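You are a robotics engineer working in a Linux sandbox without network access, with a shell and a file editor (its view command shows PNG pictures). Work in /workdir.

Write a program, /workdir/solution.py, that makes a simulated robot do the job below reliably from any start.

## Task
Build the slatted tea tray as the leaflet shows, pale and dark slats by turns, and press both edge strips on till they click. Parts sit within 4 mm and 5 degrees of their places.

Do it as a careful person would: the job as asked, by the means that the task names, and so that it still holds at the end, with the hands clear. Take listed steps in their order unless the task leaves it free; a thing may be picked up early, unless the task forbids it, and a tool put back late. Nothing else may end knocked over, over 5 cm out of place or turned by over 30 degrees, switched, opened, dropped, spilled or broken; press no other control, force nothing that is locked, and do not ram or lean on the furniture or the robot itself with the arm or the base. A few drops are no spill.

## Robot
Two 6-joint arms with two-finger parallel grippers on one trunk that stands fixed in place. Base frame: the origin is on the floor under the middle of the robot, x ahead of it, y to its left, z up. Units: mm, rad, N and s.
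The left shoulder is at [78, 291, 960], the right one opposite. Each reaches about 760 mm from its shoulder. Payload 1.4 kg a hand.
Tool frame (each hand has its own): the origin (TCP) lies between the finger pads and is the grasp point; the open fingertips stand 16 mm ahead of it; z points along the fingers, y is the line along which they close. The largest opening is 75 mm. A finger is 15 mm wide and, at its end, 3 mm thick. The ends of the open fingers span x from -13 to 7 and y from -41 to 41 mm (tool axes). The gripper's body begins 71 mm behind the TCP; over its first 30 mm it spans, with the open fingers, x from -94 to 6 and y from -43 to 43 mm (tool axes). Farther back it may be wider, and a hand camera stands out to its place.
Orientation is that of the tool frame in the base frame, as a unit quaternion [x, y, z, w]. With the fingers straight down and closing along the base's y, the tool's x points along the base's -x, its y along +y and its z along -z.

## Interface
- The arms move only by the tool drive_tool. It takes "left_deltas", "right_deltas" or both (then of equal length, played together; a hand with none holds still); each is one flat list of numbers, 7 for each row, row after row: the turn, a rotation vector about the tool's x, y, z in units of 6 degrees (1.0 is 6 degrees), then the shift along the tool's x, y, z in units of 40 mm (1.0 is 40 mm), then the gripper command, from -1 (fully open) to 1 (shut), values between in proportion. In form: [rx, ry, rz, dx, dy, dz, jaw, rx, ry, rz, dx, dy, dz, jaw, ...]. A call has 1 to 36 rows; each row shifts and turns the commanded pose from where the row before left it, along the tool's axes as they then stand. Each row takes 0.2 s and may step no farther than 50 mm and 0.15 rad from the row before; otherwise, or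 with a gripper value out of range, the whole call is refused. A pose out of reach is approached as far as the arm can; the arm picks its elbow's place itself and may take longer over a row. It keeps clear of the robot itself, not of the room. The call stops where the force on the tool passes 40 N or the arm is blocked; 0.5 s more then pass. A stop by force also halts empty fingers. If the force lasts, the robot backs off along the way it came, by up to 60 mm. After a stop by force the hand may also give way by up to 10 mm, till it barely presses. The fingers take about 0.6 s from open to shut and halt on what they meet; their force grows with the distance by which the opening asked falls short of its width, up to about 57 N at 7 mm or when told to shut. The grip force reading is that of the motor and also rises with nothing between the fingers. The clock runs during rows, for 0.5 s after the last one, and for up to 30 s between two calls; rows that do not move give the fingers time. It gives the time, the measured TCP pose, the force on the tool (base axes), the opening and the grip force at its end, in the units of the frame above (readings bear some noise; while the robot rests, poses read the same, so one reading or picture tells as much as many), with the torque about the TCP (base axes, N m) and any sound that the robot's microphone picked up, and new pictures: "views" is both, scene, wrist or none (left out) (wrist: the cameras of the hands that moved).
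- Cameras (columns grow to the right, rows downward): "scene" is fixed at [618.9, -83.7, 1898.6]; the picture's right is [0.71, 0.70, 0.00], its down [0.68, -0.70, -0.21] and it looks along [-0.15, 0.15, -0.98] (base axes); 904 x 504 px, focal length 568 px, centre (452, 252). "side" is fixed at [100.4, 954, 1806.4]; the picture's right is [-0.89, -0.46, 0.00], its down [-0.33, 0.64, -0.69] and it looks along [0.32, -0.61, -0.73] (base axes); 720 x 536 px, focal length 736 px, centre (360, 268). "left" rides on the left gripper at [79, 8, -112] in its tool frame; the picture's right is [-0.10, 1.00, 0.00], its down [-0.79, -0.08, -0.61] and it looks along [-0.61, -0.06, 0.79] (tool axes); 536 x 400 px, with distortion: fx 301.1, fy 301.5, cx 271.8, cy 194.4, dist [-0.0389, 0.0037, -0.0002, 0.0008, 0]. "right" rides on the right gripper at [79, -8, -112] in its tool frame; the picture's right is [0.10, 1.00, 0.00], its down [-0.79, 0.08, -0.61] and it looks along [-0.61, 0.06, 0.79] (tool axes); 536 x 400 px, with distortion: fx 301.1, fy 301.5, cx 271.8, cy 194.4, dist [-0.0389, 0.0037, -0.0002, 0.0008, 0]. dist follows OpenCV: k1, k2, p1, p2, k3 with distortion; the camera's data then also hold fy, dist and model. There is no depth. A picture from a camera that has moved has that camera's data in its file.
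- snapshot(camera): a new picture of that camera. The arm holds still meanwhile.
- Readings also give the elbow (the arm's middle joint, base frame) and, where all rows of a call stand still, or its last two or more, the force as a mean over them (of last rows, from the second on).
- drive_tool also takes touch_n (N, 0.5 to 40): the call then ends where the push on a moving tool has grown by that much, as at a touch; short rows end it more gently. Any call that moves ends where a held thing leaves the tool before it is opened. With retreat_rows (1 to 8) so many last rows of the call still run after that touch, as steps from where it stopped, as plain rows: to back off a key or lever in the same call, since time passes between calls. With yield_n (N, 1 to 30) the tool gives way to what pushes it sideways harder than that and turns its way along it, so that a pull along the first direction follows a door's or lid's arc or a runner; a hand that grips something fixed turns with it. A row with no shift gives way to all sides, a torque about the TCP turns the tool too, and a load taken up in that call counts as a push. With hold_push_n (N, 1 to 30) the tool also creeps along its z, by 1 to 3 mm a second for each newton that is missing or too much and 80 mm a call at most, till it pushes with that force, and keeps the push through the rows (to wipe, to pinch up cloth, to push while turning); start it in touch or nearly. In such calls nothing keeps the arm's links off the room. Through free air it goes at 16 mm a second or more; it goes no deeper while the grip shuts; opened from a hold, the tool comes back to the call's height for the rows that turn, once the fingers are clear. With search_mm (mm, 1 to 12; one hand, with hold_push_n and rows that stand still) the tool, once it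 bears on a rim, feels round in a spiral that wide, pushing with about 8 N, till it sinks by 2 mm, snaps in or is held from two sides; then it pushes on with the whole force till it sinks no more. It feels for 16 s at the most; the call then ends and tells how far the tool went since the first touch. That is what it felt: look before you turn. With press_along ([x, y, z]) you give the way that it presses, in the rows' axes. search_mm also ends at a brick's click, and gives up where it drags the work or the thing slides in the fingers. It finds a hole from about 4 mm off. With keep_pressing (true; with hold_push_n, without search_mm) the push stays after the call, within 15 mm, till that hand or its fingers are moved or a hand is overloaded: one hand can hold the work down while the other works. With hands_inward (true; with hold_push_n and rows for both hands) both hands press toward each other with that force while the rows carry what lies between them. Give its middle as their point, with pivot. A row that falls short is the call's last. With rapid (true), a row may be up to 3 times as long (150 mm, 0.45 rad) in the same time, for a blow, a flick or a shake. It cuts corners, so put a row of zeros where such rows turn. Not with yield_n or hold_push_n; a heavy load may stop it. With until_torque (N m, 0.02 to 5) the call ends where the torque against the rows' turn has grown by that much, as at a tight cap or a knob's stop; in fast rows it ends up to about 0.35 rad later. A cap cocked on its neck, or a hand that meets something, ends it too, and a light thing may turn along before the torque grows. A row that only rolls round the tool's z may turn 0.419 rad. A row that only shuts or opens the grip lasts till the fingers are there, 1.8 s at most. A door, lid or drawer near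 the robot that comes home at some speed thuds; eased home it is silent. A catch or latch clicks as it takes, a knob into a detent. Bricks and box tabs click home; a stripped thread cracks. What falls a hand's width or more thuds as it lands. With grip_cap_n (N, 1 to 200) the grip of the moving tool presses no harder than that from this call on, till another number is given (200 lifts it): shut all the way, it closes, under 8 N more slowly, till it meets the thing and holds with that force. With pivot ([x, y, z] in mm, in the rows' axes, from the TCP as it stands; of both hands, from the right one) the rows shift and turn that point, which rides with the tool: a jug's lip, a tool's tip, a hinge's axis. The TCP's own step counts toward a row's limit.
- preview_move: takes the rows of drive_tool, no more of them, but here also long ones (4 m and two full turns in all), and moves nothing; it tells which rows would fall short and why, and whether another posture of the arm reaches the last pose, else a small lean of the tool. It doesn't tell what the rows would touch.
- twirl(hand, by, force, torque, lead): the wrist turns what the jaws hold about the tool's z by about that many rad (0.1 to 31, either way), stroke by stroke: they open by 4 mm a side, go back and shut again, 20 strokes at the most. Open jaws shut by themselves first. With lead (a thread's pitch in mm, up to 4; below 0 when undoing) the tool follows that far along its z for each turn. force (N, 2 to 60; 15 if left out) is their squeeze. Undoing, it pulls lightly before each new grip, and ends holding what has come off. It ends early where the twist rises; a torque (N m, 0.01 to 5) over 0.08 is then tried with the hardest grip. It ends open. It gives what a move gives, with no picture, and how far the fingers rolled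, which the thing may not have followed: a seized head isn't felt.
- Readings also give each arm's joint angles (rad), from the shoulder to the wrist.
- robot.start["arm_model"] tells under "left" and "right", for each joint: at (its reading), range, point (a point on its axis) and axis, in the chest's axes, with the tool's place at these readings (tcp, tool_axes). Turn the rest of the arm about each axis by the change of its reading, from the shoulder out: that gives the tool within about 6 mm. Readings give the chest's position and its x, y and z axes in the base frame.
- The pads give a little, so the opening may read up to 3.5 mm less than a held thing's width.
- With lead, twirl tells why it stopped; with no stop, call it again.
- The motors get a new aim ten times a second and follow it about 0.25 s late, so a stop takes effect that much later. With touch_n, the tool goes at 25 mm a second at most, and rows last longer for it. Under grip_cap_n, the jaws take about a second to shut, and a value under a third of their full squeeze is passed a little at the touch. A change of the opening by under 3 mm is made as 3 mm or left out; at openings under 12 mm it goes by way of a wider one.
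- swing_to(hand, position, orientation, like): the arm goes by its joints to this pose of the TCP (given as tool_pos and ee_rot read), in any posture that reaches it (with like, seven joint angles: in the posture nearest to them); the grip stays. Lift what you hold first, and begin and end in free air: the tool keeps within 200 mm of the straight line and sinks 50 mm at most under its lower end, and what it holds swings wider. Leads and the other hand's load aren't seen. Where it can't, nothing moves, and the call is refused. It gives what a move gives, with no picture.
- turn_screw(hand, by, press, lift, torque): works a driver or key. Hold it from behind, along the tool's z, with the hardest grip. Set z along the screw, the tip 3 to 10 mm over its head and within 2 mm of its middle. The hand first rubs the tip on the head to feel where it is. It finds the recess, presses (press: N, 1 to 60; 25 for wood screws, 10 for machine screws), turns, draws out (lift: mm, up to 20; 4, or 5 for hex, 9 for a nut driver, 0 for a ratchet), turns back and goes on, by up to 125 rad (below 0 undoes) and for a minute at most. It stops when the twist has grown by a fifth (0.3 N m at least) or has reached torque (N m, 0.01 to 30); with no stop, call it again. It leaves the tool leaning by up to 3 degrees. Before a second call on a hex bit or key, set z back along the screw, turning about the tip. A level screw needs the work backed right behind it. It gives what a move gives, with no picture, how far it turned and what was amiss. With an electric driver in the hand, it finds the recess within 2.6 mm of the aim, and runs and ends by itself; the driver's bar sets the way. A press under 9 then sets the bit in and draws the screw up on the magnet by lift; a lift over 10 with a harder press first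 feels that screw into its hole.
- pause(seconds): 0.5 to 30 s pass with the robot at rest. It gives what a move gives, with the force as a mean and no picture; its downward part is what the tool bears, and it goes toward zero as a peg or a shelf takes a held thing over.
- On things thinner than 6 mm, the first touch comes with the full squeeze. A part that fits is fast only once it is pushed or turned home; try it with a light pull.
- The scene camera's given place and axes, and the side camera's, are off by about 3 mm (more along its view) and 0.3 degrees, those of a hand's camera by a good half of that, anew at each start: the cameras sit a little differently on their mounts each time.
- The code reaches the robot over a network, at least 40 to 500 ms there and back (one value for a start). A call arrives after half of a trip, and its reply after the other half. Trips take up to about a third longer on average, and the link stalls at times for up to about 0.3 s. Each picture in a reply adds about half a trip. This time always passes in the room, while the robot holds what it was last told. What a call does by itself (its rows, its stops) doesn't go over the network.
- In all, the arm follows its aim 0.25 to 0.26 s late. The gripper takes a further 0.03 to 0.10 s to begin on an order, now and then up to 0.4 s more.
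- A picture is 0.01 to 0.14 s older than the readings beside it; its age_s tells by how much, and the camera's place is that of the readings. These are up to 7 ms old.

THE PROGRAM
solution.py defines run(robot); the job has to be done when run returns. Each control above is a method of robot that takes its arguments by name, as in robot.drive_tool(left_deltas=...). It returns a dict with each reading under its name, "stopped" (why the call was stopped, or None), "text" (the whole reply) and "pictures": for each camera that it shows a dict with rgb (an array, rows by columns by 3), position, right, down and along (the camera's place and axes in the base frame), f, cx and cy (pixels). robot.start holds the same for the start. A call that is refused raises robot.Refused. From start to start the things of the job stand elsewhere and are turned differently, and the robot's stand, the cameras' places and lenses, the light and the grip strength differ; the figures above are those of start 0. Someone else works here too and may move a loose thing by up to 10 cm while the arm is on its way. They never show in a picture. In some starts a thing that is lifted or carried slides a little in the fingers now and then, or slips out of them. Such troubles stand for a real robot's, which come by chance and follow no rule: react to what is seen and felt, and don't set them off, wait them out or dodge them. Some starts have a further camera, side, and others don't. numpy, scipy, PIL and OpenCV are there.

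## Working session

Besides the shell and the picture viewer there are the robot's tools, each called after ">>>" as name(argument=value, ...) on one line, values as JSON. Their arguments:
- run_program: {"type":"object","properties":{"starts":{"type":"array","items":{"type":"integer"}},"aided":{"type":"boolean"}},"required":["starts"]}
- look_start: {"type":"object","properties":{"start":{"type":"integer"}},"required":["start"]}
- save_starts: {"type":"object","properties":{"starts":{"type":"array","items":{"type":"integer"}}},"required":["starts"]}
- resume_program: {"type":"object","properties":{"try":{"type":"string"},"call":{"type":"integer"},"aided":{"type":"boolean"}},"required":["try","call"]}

Start 0 reads:
t: 0.0
left_tool_pos: [292.3, 162.3, 976.1]
left_ee_rot: [0.001, 1.0, 0.0, 0.002]
left_wrist_force: [0.6, 0.8, 0.0]
left_ft_torque: [-0.03, -0.05, 0.0]
left_opening: 74.9
left_gripper_force: 0.0
left_joint angles: [0.463, 0.134, 0.0, 1.696, 1.307, 1.573, 0.461]
left_elbow: [109.0, 275.0, 1222.0]
right_tool_pos: [275.2, -442.8, 1007.4]
right_ee_rot: [0.002, 1.0, -0.006, 0.001]
right_wrist_force: [0.8, 0.1, 0.9]
right_ft_torque: [-0.01, 0.02, 0.02]
right_opening: 74.9
right_gripper_force: 0.1
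right_joint angles: [-0.499, 0.087, 0.0, 1.625, 1.422, 1.581, -0.496]
right_elbow: [98.0, -321.0, 1223.0]
chest position: [-0.0, -0.0, 960.1]
chest axes: [[1.0, 0.0, 0.0], [0.0, 1.0, 0.0], [0.0, 0.0, 1.0]]
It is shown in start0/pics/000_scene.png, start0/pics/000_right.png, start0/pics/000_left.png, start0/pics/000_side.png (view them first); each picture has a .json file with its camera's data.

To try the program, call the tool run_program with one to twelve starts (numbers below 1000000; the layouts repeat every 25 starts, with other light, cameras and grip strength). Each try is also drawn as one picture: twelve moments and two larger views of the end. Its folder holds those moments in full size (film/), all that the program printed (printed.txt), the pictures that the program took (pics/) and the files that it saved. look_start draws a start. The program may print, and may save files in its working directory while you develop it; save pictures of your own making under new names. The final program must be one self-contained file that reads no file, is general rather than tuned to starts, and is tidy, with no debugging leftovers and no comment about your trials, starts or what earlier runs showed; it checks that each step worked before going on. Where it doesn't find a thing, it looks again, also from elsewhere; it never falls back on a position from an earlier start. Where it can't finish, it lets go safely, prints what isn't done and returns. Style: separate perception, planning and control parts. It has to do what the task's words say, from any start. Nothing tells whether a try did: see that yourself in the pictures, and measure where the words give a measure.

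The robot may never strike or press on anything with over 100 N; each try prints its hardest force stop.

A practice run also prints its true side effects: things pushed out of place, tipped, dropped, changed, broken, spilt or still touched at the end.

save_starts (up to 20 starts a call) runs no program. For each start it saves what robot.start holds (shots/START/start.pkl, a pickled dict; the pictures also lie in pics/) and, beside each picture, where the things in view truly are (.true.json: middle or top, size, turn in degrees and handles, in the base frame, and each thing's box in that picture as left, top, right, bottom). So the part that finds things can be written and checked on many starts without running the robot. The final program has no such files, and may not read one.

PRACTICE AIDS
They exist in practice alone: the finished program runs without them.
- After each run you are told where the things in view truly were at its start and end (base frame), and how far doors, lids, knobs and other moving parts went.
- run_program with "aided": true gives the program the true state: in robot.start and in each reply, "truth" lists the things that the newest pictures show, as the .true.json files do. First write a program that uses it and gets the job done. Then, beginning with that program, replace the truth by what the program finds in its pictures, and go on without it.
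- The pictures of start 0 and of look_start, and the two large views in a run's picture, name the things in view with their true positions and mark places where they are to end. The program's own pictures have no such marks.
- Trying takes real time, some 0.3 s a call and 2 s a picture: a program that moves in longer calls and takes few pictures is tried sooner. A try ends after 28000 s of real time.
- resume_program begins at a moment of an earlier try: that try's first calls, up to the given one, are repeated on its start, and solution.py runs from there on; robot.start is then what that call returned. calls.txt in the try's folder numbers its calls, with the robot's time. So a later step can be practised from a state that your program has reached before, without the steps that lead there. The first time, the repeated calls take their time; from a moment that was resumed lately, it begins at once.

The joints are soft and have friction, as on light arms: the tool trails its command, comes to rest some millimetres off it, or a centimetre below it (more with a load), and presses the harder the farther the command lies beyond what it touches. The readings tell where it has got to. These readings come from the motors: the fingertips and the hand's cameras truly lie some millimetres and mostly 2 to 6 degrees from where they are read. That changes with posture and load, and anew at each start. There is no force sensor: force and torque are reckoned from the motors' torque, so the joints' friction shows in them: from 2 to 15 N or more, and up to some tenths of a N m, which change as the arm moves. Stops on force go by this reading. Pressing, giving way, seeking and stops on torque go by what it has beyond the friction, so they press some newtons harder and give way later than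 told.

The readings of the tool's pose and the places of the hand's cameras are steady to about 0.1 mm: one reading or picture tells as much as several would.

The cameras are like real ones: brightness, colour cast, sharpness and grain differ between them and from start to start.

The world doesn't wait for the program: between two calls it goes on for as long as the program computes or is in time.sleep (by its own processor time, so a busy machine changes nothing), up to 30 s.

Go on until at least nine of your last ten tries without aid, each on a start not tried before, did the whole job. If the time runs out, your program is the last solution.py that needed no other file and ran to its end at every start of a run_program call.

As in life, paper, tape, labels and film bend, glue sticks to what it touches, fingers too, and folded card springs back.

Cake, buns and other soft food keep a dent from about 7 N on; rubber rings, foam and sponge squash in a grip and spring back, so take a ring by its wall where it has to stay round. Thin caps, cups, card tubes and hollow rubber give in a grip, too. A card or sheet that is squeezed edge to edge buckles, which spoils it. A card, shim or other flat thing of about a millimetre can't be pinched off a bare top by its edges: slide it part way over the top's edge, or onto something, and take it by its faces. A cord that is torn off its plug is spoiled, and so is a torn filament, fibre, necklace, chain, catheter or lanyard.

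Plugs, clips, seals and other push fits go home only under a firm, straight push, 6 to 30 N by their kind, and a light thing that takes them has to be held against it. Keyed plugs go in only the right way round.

```bash
cd /workdir; ls -laR . | head -50; nproc; free -g; python3 -c "import cv2, scipy, numpy; print(cv2.__version__, scipy.__version__, numpy.__version__)"; for f in start0/pics/*.json; do echo $f; cat $f; echo; done
```

```text
.:
total 16
drwxr-xr-x  4 agent agent 4096 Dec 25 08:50 .
drwxr-xr-x 22 root  root  4096 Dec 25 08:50 ..
drwxr-xr-x  2 agent agent 4096 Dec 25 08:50 pics
drwxr-xr-x  3 agent agent 4096 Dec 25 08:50 start0

./pics:
total 8
drwxr-xr-x 2 agent agent 4096 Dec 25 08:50 .
drwxr-xr-x 4 agent agent 4096 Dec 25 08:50 ..

./start0:
total 12
drwxr-xr-x 3 agent agent 4096 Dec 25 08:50 .
drwxr-xr-x 4 agent agent 4096 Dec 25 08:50 ..
drwxr-xr-x 2 agent agent 4096 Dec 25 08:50 pics

./start0/pics:
total 1820
drwxr-xr-x 2 agent agent   4096 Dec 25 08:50 .
drwxr-xr-x 3 agent agent   4096 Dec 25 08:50 ..
-rw-r--r-- 1 agent agent    277 Jan  1  1970 000_left.json
-rw-r--r-- 1 agent agent 288048 Jan  1  1970 000_left.png
-rw-r--r-- 1 agent agent    276 Jan  1  1970 000_right.json
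-rw-r--r-- 1 agent agent 257911 Jan  1  1970 000_right.png
-rw-r--r-- 1 agent agent    194 Jan  1  1970 000_scene.json
-rw-r--r-- 1 agent agent 793049 Jan  1  1970 000_scene.png
-rw-r--r-- 1 agent agent    195 Jan  1  1970 000_side.json
-rw-r--r-- 1 agent agent 493385 Jan  1  1970 000_side.png
2
               total        used        free      shared  buff/cache   available
Mem:               3           0           3           0           0           3
Swap:              0           0           0
4.12.0 1.16.1 2.3.5
start0/pics/000_left.json
{"position": [212.2, 169.5, 1088.2], "right": [0.0994, 0.9951, -0.0001], "down": [0.7845, -0.0783, 0.6152], "along": [0.6121, -0.0612, -0.7883], "f": 301.1, "cx": 271.8, "cy": 194.4, "fy": 301.5, "dist": [-0.0389, 0.0037, -0.0002, 0.0008, 0], "model": "radial", "age_s": 0.038}
start0/pics/000_right.json
{"position": [195.7, -448.6, 1120.2], "right": [-0.0941, 0.9954, -0.0132], "down": [0.7866, 0.0824, 0.612], "along": [0.6103, 0.0472, -0.7908], "f": 301.1, "cx": 271.8, "cy": 194.4, "fy": 301.5, "dist": [-0.0389, 0.0037, -0.0002, 0.0008, 0], "model": "radial", "age_s": 0.038}
start0/pics/000_scene.json
{"position": [618.9, -83.7, 1898.6], "right": [0.714, 0.7002, 0.0], "down": [0.6848, -0.6983, -0.2083], "along": [-0.1458, 0.1487, -0.9781], "f": 568.5, "cx": 452.0, "cy": 252.0, "age_s": 0.096}
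start0/pics/000_side.json
{"position": [100.4, 954.0, 1806.4], "right": [-0.887, -0.4618, 0.0], "down": [-0.3349, 0.6432, -0.6885], "along": [0.318, -0.6107, -0.7252], "f": 736.3, "cx": 360.0, "cy": 268.0, "age_s": 0.075}
```

View /workdir/start0/pics/000_scene.png

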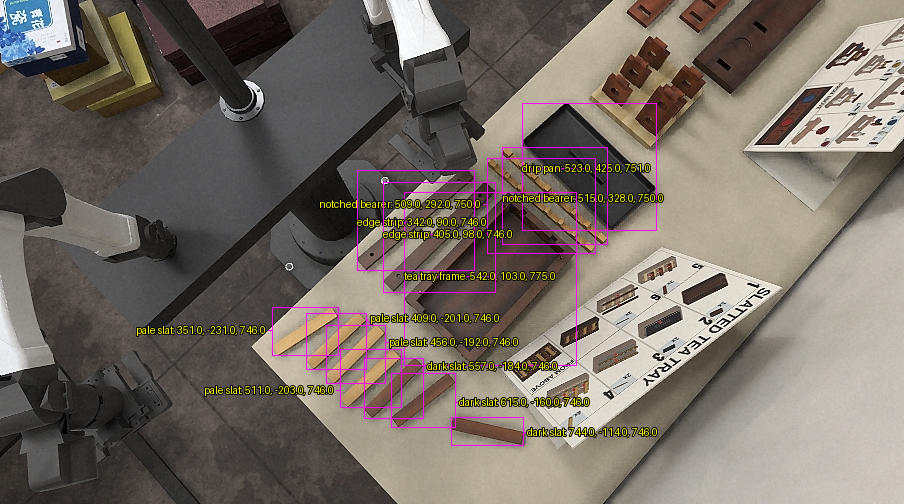

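View /workdir/start0/pics/000_side.png

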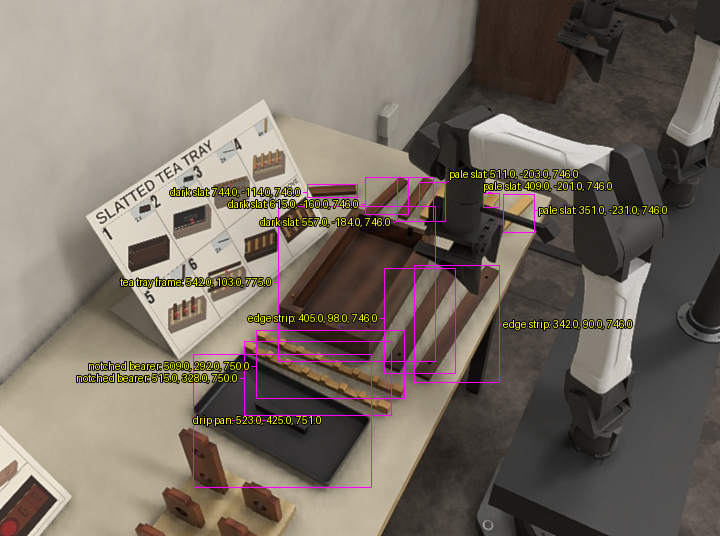

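View /workdir/start0/pics/000_left.png

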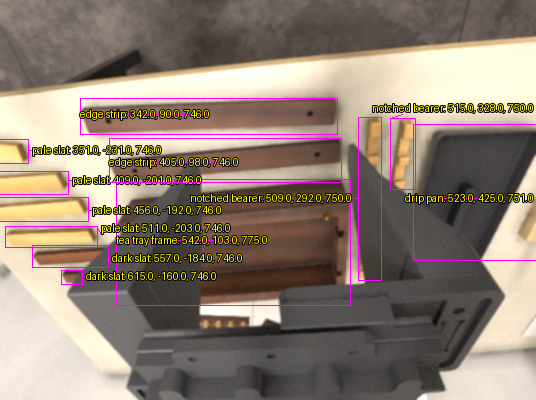

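View /workdir/start0/pics/000_right.png

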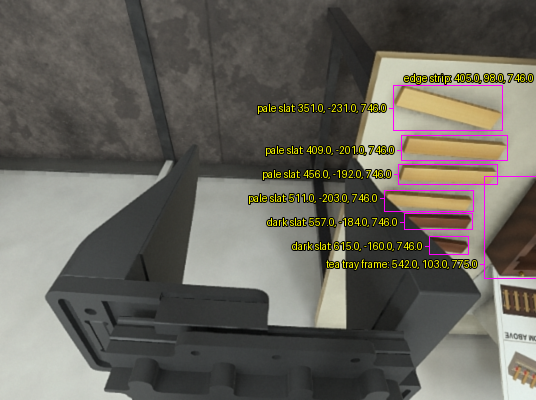

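>>> save_starts(starts=[0,1,2,3,4,5,6,7,8,9,10,11,12])

```text
shots/0: start.pkl, pics/000_scene.true.json, pics/000_right.true.json, pics/000_left.true.json, pics/000_side.true.json
shots/1: start.pkl, pics/000_scene.true.json, pics/000_right.true.json, pics/000_left.true.json, pics/000_side.true.json
shots/2: start.pkl, pics/000_scene.true.json, pics/000_right.true.json, pics/000_left.true.json, pics/000_side.true.json
shots/3: start.pkl, pics/000_scene.true.json, pics/000_right.true.json, pics/000_left.true.json, pics/000_side.true.json
shots/4: start.pkl, pics/000_scene.true.json, pics/000_right.true.json, pics/000_left.true.json, pics/000_side.true.json
shots/5: start.pkl, pics/000_scene.true.json, pics/000_right.true.json, pics/000_left.true.json, pics/000_side.true.json
shots/6: start.pkl, pics/000_scene.true.json, pics/000_right.true.json, pics/000_left.true.json, pics/000_side.true.json
shots/7: start.pkl, pics/000_scene.true.json, pics/000_right.true.json, pics/000_left.true.json, pics/000_side.true.json
shots/8: start.pkl, pics/000_scene.true.json, pics/000_right.true.json, pics/000_left.true.json, pics/000_side.true.json
shots/9: start.pkl, pics/000_scene.true.json, pics/000_right.true.json, pics/000_left.true.json, pics/000_side.true.json
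shots/10: start.pkl, pics/000_scene.true.json, pics/000_right.true.json, pics/000_left.true.json, pics/000_side.true.json
shots/11: start.pkl, pics/000_scene.true.json, pics/000_right.true.json, pics/000_left.true.json, pics/000_side.true.json
shots/12: start.pkl, pics/000_scene.true.json, pics/000_right.true.json, pics/000_left.true.json, pics/000_side.true.json
```

>>> save_starts(starts=[13,14,15,16,17,18,19,20,21,22,23,24])

```text
shots/13: start.pkl, pics/000_scene.true.json, pics/000_right.true.json, pics/000_left.true.json, pics/000_side.true.json
shots/14: start.pkl, pics/000_scene.true.json, pics/000_right.true.json, pics/000_left.true.json, pics/000_side.true.json
shots/15: start.pkl, pics/000_scene.true.json, pics/000_right.true.json, pics/000_left.true.json, pics/000_side.true.json
shots/16: start.pkl, pics/000_scene.true.json, pics/000_right.true.json, pics/000_left.true.json, pics/000_side.true.json
shots/17: start.pkl, pics/000_scene.true.json, pics/000_right.true.json, pics/000_left.true.json, pics/000_side.true.json
shots/18: start.pkl, pics/000_scene.true.json, pics/000_right.true.json, pics/000_left.true.json, pics/000_side.true.json
shots/19: start.pkl, pics/000_scene.true.json, pics/000_right.true.json, pics/000_left.true.json, pics/000_side.true.json
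shots/20: start.pkl, pics/000_scene.true.json, pics/000_right.true.json, pics/000_left.true.json, pics/000_side.true.json
shots/21: start.pkl, pics/000_scene.true.json, pics/000_right.true.json, pics/000_left.true.json, pics/000_side.true.json
shots/22: start.pkl, pics/000_scene.true.json, pics/000_right.true.json, pics/000_left.true.json, pics/000_side.true.json
shots/23: start.pkl, pics/000_scene.true.json, pics/000_right.true.json, pics/000_left.true.json, pics/000_side.true.json
shots/24: start.pkl, pics/000_scene.true.json, pics/000_right.true.json, pics/000_left.true.json, pics/000_side.true.json
```

```bash
cd /workdir; ls -R shots/0 shots/1; cat shots/0/pics/000_scene.true.json; echo; python3 -c "
import pickle
d=pickle.load(open('shots/0/start.pkl','rb'))
for k,v in d.items():
    if k=='pictures':
        for c,p in v.items(): print(c,{a:(b if a!='rgb' else b.shape) for a,b in p.items()})
    else: print(k,repr(v))
"
```

```text
shots/0:
pics
start.pkl

shots/0/pics:
000_left.json
000_left.png
000_left.true.json
000_right.json
000_right.png
000_right.true.json
000_scene.json
000_scene.png
000_scene.true.json
000_side.json
000_side.png
000_side.true.json

shots/1:
pics
start.pkl

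shots/1/pics:
000_left.json
000_left.png
000_left.true.json
000_right.json
000_right.png
000_right.true.json
000_scene.json
000_scene.png
000_scene.true.json
000_side.json
000_side.png
000_side.true.json
{"time_s": 0.0, "things": [{"name": "tea tray frame", "centre": [542.0, 103.0, 775.0], "size": [300.0, 182.0, 70.0], "yaw": -89.0, "tilt": 0, "foot_top_z": [740.0, 810.0], "box": [404, 192, 576, 365]}, {"name": "drip pan", "centre": [523.0, 425.0, 751.0], "size": [268.0, 138.0, 23.0], "yaw": -3.0, "tilt": 0, "foot_top_z": [740.0, 763.0], "box": [522, 103, 656, 230]}, {"name": "notched bearer", "centre": [515.0, 328.0, 750.0], "size": [286.0, 12.0, 20.0], "yaw": 0.0, "tilt": 0, "foot_top_z": [740.0, 760.0], "box": [502, 147, 607, 244]}, {"name": "notched bearer", "centre": [509.0, 292.0, 750.0], "size": [286.0, 12.0, 20.0], "yaw": 2.0, "tilt": 0, "foot_top_z": [740.0, 760.0], "box": [487, 158, 595, 253]}, {"name": "pale slat", "centre": [351.0, -231.0, 746.0], "size": [139.0, 24.0, 12.0], "yaw": -102.0, "tilt": 0, "foot_top_z": [740.0, 752.0], "box": [272, 307, 338, 355]}, {"name": "dark slat", "centre": [557.0, -184.0, 746.0], "size": [139.0, 24.0, 12.0], "yaw": -90.0, "tilt": 0, "foot_top_z": [740.0, 752.0], "box": [364, 358, 423, 418]}, {"name": "pale slat", "centre": [409.0, -201.0, 746.0], "size": [139.0, 24.0, 12.0], "yaw": -92.0, "tilt": 0, "foot_top_z": [740.0, 752.0], "box": [306, 313, 366, 369]}, {"name": "dark slat", "centre": [615.0, -160.0, 746.0], "size": [139.0, 24.0, 12.0], "yaw": -98.0, "tilt": 0, "foot_top_z": [740.0, 752.0], "box": [391, 373, 455, 427]}, {"name": "pale slat", "centre": [456.0, -192.0, 746.0], "size": [139.0, 24.0, 12.0], "yaw": -90.0, "tilt": 0, "foot_top_z": [740.0, 752.0], "box": [326, 325, 385, 383]}, {"name": "dark slat", "centre":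 [744.0, -114.0, 746.0], "size": [139.0, 24.0, 12.0], "yaw": 33.0, "tilt": 0, "foot_top_z": [740.0, 752.0], "box": [451, 417, 523, 445]}, {"name": "pale slat", "centre": [511.0, -203.0, 746.0], "size": [139.0, 24.0, 12.0], "yaw": -92.0, "tilt": 0, "foot_top_z": [740.0, 752.0], "box": [340, 349, 401, 407]}, {"name": "edge strip", "centre": [342.0, 90.0, 746.0], "size": [300.0, 30.0, 12.0], "yaw": -94.0, "tilt": 0, "foot_top_z": [740.0, 752.0], "box": [357, 170, 474, 270]}, {"name": "edge strip", "centre": [405.0, 98.0, 746.0], "size": [300.0, 30.0, 12.0], "yaw": -90.0, "tilt": 0, "foot_top_z": [740.0, 752.0], "box": [383, 182, 495, 292]}]}
stopped None
text 't: 0.0\nleft_tool_pos: [292.3, 162.3, 976.1]\nleft_ee_rot: [0.001, 1.0, 0.0, 0.002]\nleft_wrist_force: [0.6, 0.8, 0.0]\nleft_ft_torque: [-0.03, -0.05, 0.0]\nleft_opening: 74.9\nleft_gripper_force: 0.0\nleft_joint angles: [0.463, 0.134, 0.0, 1.696, 1.307, 1.573, 0.461]\nleft_elbow: [109.0, 275.0, 1222.0]\nright_tool_pos: [275.2, -442.8, 1007.4]\nright_ee_rot: [0.002, 1.0, -0.006, 0.001]\nright_wrist_force: [0.8, 0.1, 0.9]\nright_ft_torque: [-0.01, 0.02, 0.02]\nright_opening: 74.9\nright_gripper_force: 0.1\nright_joint angles: [-0.499, 0.087, 0.0, 1.625, 1.422, 1.581, -0.496]\nright_elbow: [98.0, -321.0, 1223.0]\nchest position: [-0.0, -0.0, 960.1]\nchest axes: [[1.0, 0.0, 0.0], [0.0, 1.0, 0.0], [0.0, 0.0, 1.0]]'
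t 0.0
left_tool_pos [292.3, 162.3, 976.1]
left_ee_rot [0.001, 1.0, 0.0, 0.002]
left_wrist_force [0.6, 0.8, 0.0]
left_ft_torque [-0.03, -0.05, 0.0]
left_opening 74.9
left_gripper_force 0.0
left_joint angles [0.463, 0.134, 0.0, 1.696, 1.307, 1.573, 0.461]
left_elbow [109.0, 275.0, 1222.0]
right_tool_pos [275.2, -442.8, 1007.4]
right_ee_rot [0.002, 1.0, -0.006, 0.001]
right_wrist_force [0.8, 0.1, 0.9]
right_ft_torque [-0.01, 0.02, 0.02]
right_opening 74.9
right_gripper_force 0.1
right_joint angles [-0.499, 0.087, 0.0, 1.625, 1.422, 1.581, -0.496]
right_elbow [98.0, -321.0, 1223.0]
chest position [-0.0, -0.0, 960.1]
chest axes [[1.0, 0.0, 0.0], [0.0, 1.0, 0.0], [0.0, 0.0, 1.0]]
scene {'position': array([ 618.9,  -83.7, 1898.6]), 'right': array([0.714 , 0.7002, 0.    ]), 'down': array([ 0.6848, -0.6983, -0.2083]), 'along': array([-0.1458,  0.1487, -0.9781]), 'f': 568.5, 'cx': 452.0, 'cy': 252.0, 'age_s': 0.096, 'rgb': (504, 904, 3)}
right {'position': array([ 195.7, -448.6, 1120.2]), 'right': array([-0.0941,  0.9954, -0.0132]), 'down': array([0.7866, 0.0824, 0.612 ]), 'along': array([ 0.6103,  0.0472, -0.7908]), 'f': 301.1, 'cx': 271.8, 'cy': 194.4, 'fy': 301.5, 'dist': array([-0.0389,  0.0037, -0.0002,  0.0008,  0.    ]), 'model': 'radial', 'age_s': 0.038, 'rgb': (400, 536, 3)}
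left {'position': array([ 212.2,  169.5, 1088.2]), 'right': array([ 9.940e-02,  9.951e-01, -1.000e-04]), 'down': array([ 0.7845, -0.0783,  0.6152]), 'along': array([ 0.6121, -0.0612, -0.7883]), 'f': 301.1, 'cx': 271.8, 'cy': 194.4, 'fy': 301.5, 'dist': array([-0.0389,  0.0037, -0.0002,  0.0008,  0.    ]), 'model': 'radial', 'age_s': 0.038, 'rgb': (400, 536, 3)}
side {'position': array([ 100.4,  954. , 1806.4]), 'right': array([-0.887 , -0.4618,  0.    ]), 'down': array([-0.3349,  0.6432, -0.6885]), 'along': array([ 0.318 , -0.6107, -0.7252]), 'f': 736.3, 'cx': 360.0, 'cy': 268.0, 'age_s': 0.075, 'rgb': (536, 720, 3)}
arm_model {'left': {'at': [0.46304, 0.13404, 0.0, 1.69698, 1.30638, 1.57237, 0.46077], 'range': [[-2.58309, 3.01942], [-1.53589, 2.05949], [0.0, 0.0], [0.03491, 3.05433], [-1.53589, 1.53589], [0.03491, 3.10669], [-2.05949, 2.05949]], 'point': [[60.0, 300.0, -40.9], [77.9, 291.0, 0.0], [77.9, 291.0, 0.0], [109.5, 275.3, 261.6], [335.1, 162.6, 256.6], [370.7, 144.9, 182.7], [335.5, 162.5, 147.3]], 'axis': [[0.0, 0.0, -1.0], [0.4467, 0.8947, 0.0], [0.0, 0.0, 0.0], [0.4467, 0.8947, 0.0], [0.4467, 0.8947, 0.0], [0.8947, -0.4467, 0.0041], [-0.0043, 0.0005, 1.0]], 'slides': [False, False, False, False, False, False, False], 'tcp': [292.1, 162.5, 16.1], 'tool_axes': [[-1.0, 0.0024, -0.0043], [0.0024, 1.0, -0.0005], [0.0043, -0.0005, -1.0]]}, 'right': {'at': [-0.49882, 0.08762, 0.0, 1.62403, 1.42227, 1.58074, -0.4948], 'range': [[-2.58309, 3.01942], [-1.53589, 2.05949], [0.0, 0.0], [0.03491, 3.05433], [-1.53589, 1.53589], [0.03491, 3.10669], [-2.05949, 2.05949]], 'point': [[60.0, -300.0, -40.9], [77.6, -309.5, 0.0], [77.6, -309.5, 0.0], [97.9, -320.6, 263.0], [318.3, -440.7, 288.0], [353.4, -459.9, 214.3], [318.8, -441.4, 178.7]], 'axis': [[0.0, 0.0, 1.0], [0.4784, 0.8781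, 0.0], [0.0, 0.0, 0.0], [0.4784, 0.8781, 0.0], [0.4784, 0.8781, 0.0], [-0.8781, 0.4784, -0.0075], [0.0018, -0.0123, -0.9999]], 'slides': [False, False, False, False, False, False, False], 'tcp': [275.1, -442.9, 47.6], 'tool_axes': [[-1.0, 0.004, -0.0019], [0.004, 0.9999, -0.0123], [0.0018, -0.0123, -0.9999]]}}
```

```bash
cd /workdir; python3 -c "
import json,os
for s in range(25):
    d=json.load(open(f'shots/{s}/pics/000_scene.true.json'))
    cams=sorted(f[4:-4] for f in os.listdir(f'shots/{s}/pics') if f.endswith('png'))
    j=json.load(open(f'shots/{s}/pics/000_scene.json'))
    print(s,cams,j['position'],j['f'])
    for t in d['things']:
        print('   ',t['name'],t['centre'],t['size'],t['yaw'],t['tilt'])
" > truth_all.txt; head -120 truth_all.txt
```

```text
0 ['left', 'right', 'scene', 'side'] [618.9, -83.7, 1898.6] 568.5
    tea tray frame [542.0, 103.0, 775.0] [300.0, 182.0, 70.0] -89.0 0
    drip pan [523.0, 425.0, 751.0] [268.0, 138.0, 23.0] -3.0 0
    notched bearer [515.0, 328.0, 750.0] [286.0, 12.0, 20.0] 0.0 0
    notched bearer [509.0, 292.0, 750.0] [286.0, 12.0, 20.0] 2.0 0
    pale slat [351.0, -231.0, 746.0] [139.0, 24.0, 12.0] -102.0 0
    dark slat [557.0, -184.0, 746.0] [139.0, 24.0, 12.0] -90.0 0
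    pale slat [409.0, -201.0, 746.0] [139.0, 24.0, 12.0] -92.0 0
    dark slat [615.0, -160.0, 746.0] [139.0, 24.0, 12.0] -98.0 0
    pale slat [456.0, -192.0, 746.0] [139.0, 24.0, 12.0] -90.0 0
    dark slat [744.0, -114.0, 746.0] [139.0, 24.0, 12.0] 33.0 0
    pale slat [511.0, -203.0, 746.0] [139.0, 24.0, 12.0] -92.0 0
    edge strip [342.0, 90.0, 746.0] [300.0, 30.0, 12.0] -94.0 0
    edge strip [405.0, 98.0, 746.0] [300.0, 30.0, 12.0] -90.0 0
1 ['left', 'right', 'scene', 'side'] [253.6, 21.8, 1871.8] 553.8
    tea tray frame [568.0, 3.0, 775.0] [300.0, 182.0, 70.0] -93.0 0
    drip pan [516.0, 352.0, 751.0] [268.0, 138.0, 23.0] 2.0 0
    notched bearer [523.0, 226.0, 750.0] [286.0, 12.0, 20.0] -4.0 0
    notched bearer [499.0, 182.0, 750.0] [286.0, 12.0, 20.0] -1.0 0
    pale slat [346.0, -309.0, 746.0] [139.0, 24.0, 12.0] 74.0 0
    dark slat [572.0, -237.0, 746.0] [139.0, 24.0, 12.0] -87.0 0
    pale slat [407.0, -288.0, 746.0] [139.0, 24.0, 12.0] -89.0 0
    dark slat [645.0, -276.0, 746.0] [139.0, 24.0, 12.0] -91.0 0
    pale slat [455.0, -342.0, 746.0] [139.0, 24.0, 12.0] 84.0 0
    dark slat [763.0, -256.0, 746.0] [139.0, 24.0, 12.0] 98.0 0
    pale slat [512.0, -244.0, 746.0] [139.0, 24.0, 12.0] -98.0 0
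    edge strip [353.0, -8.0, 746.0] [300.0, 30.0, 12.0] -95.0 0
    edge strip [417.0, -2.0, 746.0] [300.0, 30.0, 12.0] -89.0 0
    short upright [457.0, 480.0, 790.0] [12.0, 58.0, 88.0] -90.0 0
2 ['left', 'right', 'scene', 'side'] [121.6, -124.2, 2210.6] 692.4
    tea tray frame [573.0, 84.0, 775.0] [300.0, 182.0, 70.0] -91.0 0
    drip pan [450.0, 453.0, 751.0] [268.0, 138.0, 23.0] -3.0 0
    notched bearer [480.0, 325.0, 750.0] [286.0, 12.0, 20.0] 2.0 0
    notched bearer [516.0, 283.0, 750.0] [286.0, 12.0, 20.0] -1.0 0
    pale slat [349.0, -180.0, 746.0] [139.0, 24.0, 12.0] -77.0 0
    dark slat [551.0, -177.0, 746.0] [139.0, 24.0, 12.0] -92.0 0
    pale slat [407.0, -188.0, 746.0] [139.0, 24.0, 12.0] -89.0 0
    dark slat [601.0, -172.0, 746.0] [139.0, 24.0, 12.0] -97.0 0
    pale slat [458.0, -255.0, 746.0] [139.0, 24.0, 12.0] 83.0 0
    dark slat [759.0, -190.0, 746.0] [139.0, 24.0, 12.0] 59.0 0
    pale slat [507.0, -180.0, 746.0] [139.0, 24.0, 12.0] -91.0 0
    edge strip [333.0, 128.0, 746.0] [300.0, 30.0, 12.0] 91.0 0
    edge strip [430.0, 57.0, 746.0] [300.0, 30.0, 12.0] -95.0 0
3 ['left', 'right', 'scene', 'side'] [98.2, 218.5, 2207.3] 692.4
    tea tray frame [585.0, 88.0, 775.0] [300.0, 182.0, 70.0] -83.0 0
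    drip pan [473.0, 448.0, 751.0] [268.0, 138.0, 23.0] 5.0 0
    notched bearer [528.0, 334.0, 750.0] [286.0, 12.0, 20.0] 1.0 0
    notched bearer [515.0, 292.0, 750.0] [286.0, 12.0, 20.0] 1.0 0
    pale slat [346.0, -136.0, 746.0] [139.0, 24.0, 12.0] -87.0 0
    dark slat [550.0, -176.0, 746.0] [139.0, 24.0, 12.0] -92.0 0
    pale slat [394.0, -209.0, 746.0] [139.0, 24.0, 12.0] -87.0 0
    dark slat [600.0, -166.0, 746.0] [139.0, 24.0, 12.0] -89.0 0
    pale slat [456.0, -182.0, 746.0] [139.0, 24.0, 12.0] -93.0 0
    dark slat [732.0, -159.0, 746.0] [139.0, 24.0, 12.0] 70.0 0
    pale slat [507.0, -180.0, 746.0] [139.0, 24.0, 12.0] -91.0 0
    edge strip [334.0, 115.0, 746.0] [300.0, 30.0, 12.0] -89.0 0
    edge strip [434.0, 106.0, 746.0] [300.0, 30.0, 12.0] -94.0 0
    short upright [457.0, 580.0, 790.0] [12.0, 58.0, 88.0] -90.0 0
4 ['left', 'right', 'scene', 'side'] [188.2, -84.9, 1868.4] 584.5
    tea tray frame [573.0, 137.0, 775.0] [300.0, 182.0, 70.0] 75.0 0
    drip pan [490.0, 491.0, 751.0] [268.0, 138.0, 23.0] 2.0 0
    notched bearer [565.0, 376.0, 750.0] [286.0, 12.0, 20.0] 0.0 0
    notched bearer [524.0, 341.0, 750.0] [286.0, 12.0, 20.0] 2.0 0
    pale slat [358.0, -173.0, 746.0] [139.0, 24.0, 12.0] -90.0 0
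    dark slat [556.0, -122.0, 746.0] [139.0, 24.0, 12.0] -92.0 0
    pale slat [401.0, -132.0, 746.0] [139.0, 24.0, 12.0] -88.0 0
    dark slat [633.0, -118.0, 746.0] [139.0, 24.0, 12.0] -85.0 0
    pale slat [459.0, -158.0, 746.0] [139.0, 24.0, 12.0] -87.0 0
    dark slat [774.0, -153.0, 746.0] [139.0, 24.0, 12.0] 32.0 0
    pale slat [506.0, -126.0, 746.0] [139.0, 24.0, 12.0] -89.0 0
    edge strip [344.0, 104.0, 746.0] [300.0, 30.0, 12.0] -94.0 0
    edge strip [405.0, 157.0, 746.0] [300.0, 30.0, 12.0] -89.0 0
5 ['left', 'right', 'scene', 'side'] [116.1, 237.5, 1850.1] 562.5
    tea tray frame [578.0, 133.0, 775.0] [300.0, 182.0, 70.0] -91.0 0
    drip pan [495.0, 497.0, 751.0] [268.0, 138.0, 23.0] -4.0 0
    notched bearer [541.0, 377.0, 750.0] [286.0, 12.0, 20.0] 3.0 0
    notched bearer [493.0, 337.0, 750.0] [286.0, 12.0, 20.0] -1.0 0
    pale slat [352.0, -155.0, 746.0] [139.0, 24.0, 12.0] -94.0 0
    dark slat [555.0, -150.0, 746.0] [139.0, 24.0, 12.0] -92.0 0
    pale slat [408.0, -135.0, 746.0] [139.0, 24.0, 12.0] -94.0 0
    dark slat [604.0, -156.0, 746.0] [139.0, 24.0, 12.0] -89.0 0
    pale slat [452.0, -137.0, 746.0] [139.0, 24.0, 12.0] -91.0 0
    dark slat [768.0, -133.0, 746.0] [139.0, 24.0, 12.0] 100.0 0
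    pale slat [507.0, -143.0, 746.0] [139.0, 24.0, 12.0] -86.0 0
    edge strip [343.0, 157.0, 746.0] [300.0, 30.0, 12.0] -90.0 0
    edge strip [423.0, 156.0, 746.0] [300.0, 30.0, 12.0] -90.0 0
6 ['left', 'right', 'scene', 'side'] [175.7, -23.5, 1836.9] 622.8
    tea tray frame [581.0, 38.0, 775.0] [300.0, 182.0, 70.0] -92.0 0
    drip pan [461.0, 378.0, 751.0] [268.0, 138.0, 23.0] 0.0 0
    notched bearer [472.0, 275.0, 750.0] [286.0, 12.0, 20.0] -4.0 0
    notched bearer [520.0, 220.0, 750.0] [286.0, 12.0, 20.0] 0.0 0
    pale slat [333.0, -234.0, 746.0] [139.0, 24.0, 12.0] -87.0 0
    dark slat [557.0, -234.0, 746.0] [139.0, 24.0, 12.0] -90.0 0
    pale slat [412.0, -209.0, 746.0] [139.0, 24.0, 12.0] -86.0 0
    dark slat [623.0, -245.0, 746.0] [139.0, 24.0, 12.0] -86.0 0
    pale slat [457.0, -234.0, 746.0] [139.0, 24.0, 12.0] -90.0 0
    dark slat [765.0, -230.0, 746.0] [139.0, 24.0, 12.0] 128.0 0
    pale slat [503.0, -233.0, 746.0] [139.0, 24.0, 12.0] -90.0 0
    edge strip [333.0, 40.0, 746.0] [300.0, 30.0, 12.0] -89.0 0
    edge strip [420.0, 40.0, 746.0] [300.0, 30.0, 12.0] -88.0 0
7 ['left', 'right', 'scene', 'side'] [255.2, -332.3, 1761.1] 544.5
    tea tray frame [550.0, -53.0, 775.0] [300.0, 182.0, 70.0] -89.0 0
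    drip pan [481.0, 280.0, 751.0] [268.0, 138.0, 23.0] 4.0 0
    notched bearer [518.0, 169.0, 750.0] [286.0, 12.0, 20.0] 1.0 0
    notched bearer [468.0, 130.0, 750.0] [286.0, 12.0, 20.0] 0.0 0
    pale slat [363.0, -339.0, 746.0] [139.0, 24.0, 12.0] -89.0 0
    dark slat [559.0, -329.0, 746.0] [139.0, 24.0, 12.0] -89.0 0
    pale slat [411.0, -311.0, 746.0] [139.0, 24.0, 12.0] -91.0 0
    dark slat [633.0, -323.0, 746.0] [139.0, 24.0, 12.0] -95.0 0
    pale slat [459.0, -353.0, 746.0] [139.0, 24.0, 12.0] -87.0 0
    dark slat [719.0, -287.0, 746.0] [139.0, 24.0, 12.0] 99.0 0
    pale slat [515.0, -353.0, 746.0] [139.0, 24.0, 12.0] -89.0 0
    edge strip [349.0, -51.0, 746.0] [300.0, 30.0, 12.0] -87.0 0
    edge strip [421.0, -67.0, 746.0] [300.0, 30.0, 12.0] -90.0 0
8 ['left', 'right', 'scene', 'side'] [-22.2, 191.3, 2175.1] 692.4
    tea tray frame [564.0, 32.0, 775.0] [300.0, 182.0, 70.0] -102.0 0
    drip pan [549.0, 410.0, 751.0] [268.0, 138.0, 23.0] -2.0 0
    notched bearer [465.0, 301.0, 750.0] [286.0, 12.0, 20.0] -6.0 0
    notched bearer [484.0, 233.0, 750.0] [286.0, 12.0, 20.0] -2.0 0
    pale slat [337.0, -197.0, 746.0] [139.0, 24.0, 12.0] -91.0 0
```

```bash
cd /workdir; python3 -c "
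import cv2,numpy as np
ims=[cv2.resize(cv2.imread(f'shots/{s}/pics/000_scene.png'),(678,378),interpolation=cv2.INTER_AREA) for s in range(25)]
for k in range(3):
    sub=ims[k*9:(k+1)*9]
    while len(sub)<9: sub.append(np.zeros_like(ims[0]))
    cv2.imwrite(f'm{k}.png',np.vstack([np.hstack(sub[i*3:i*3+3]) for i in range(3)]))
"
```

```text
(no output)
```

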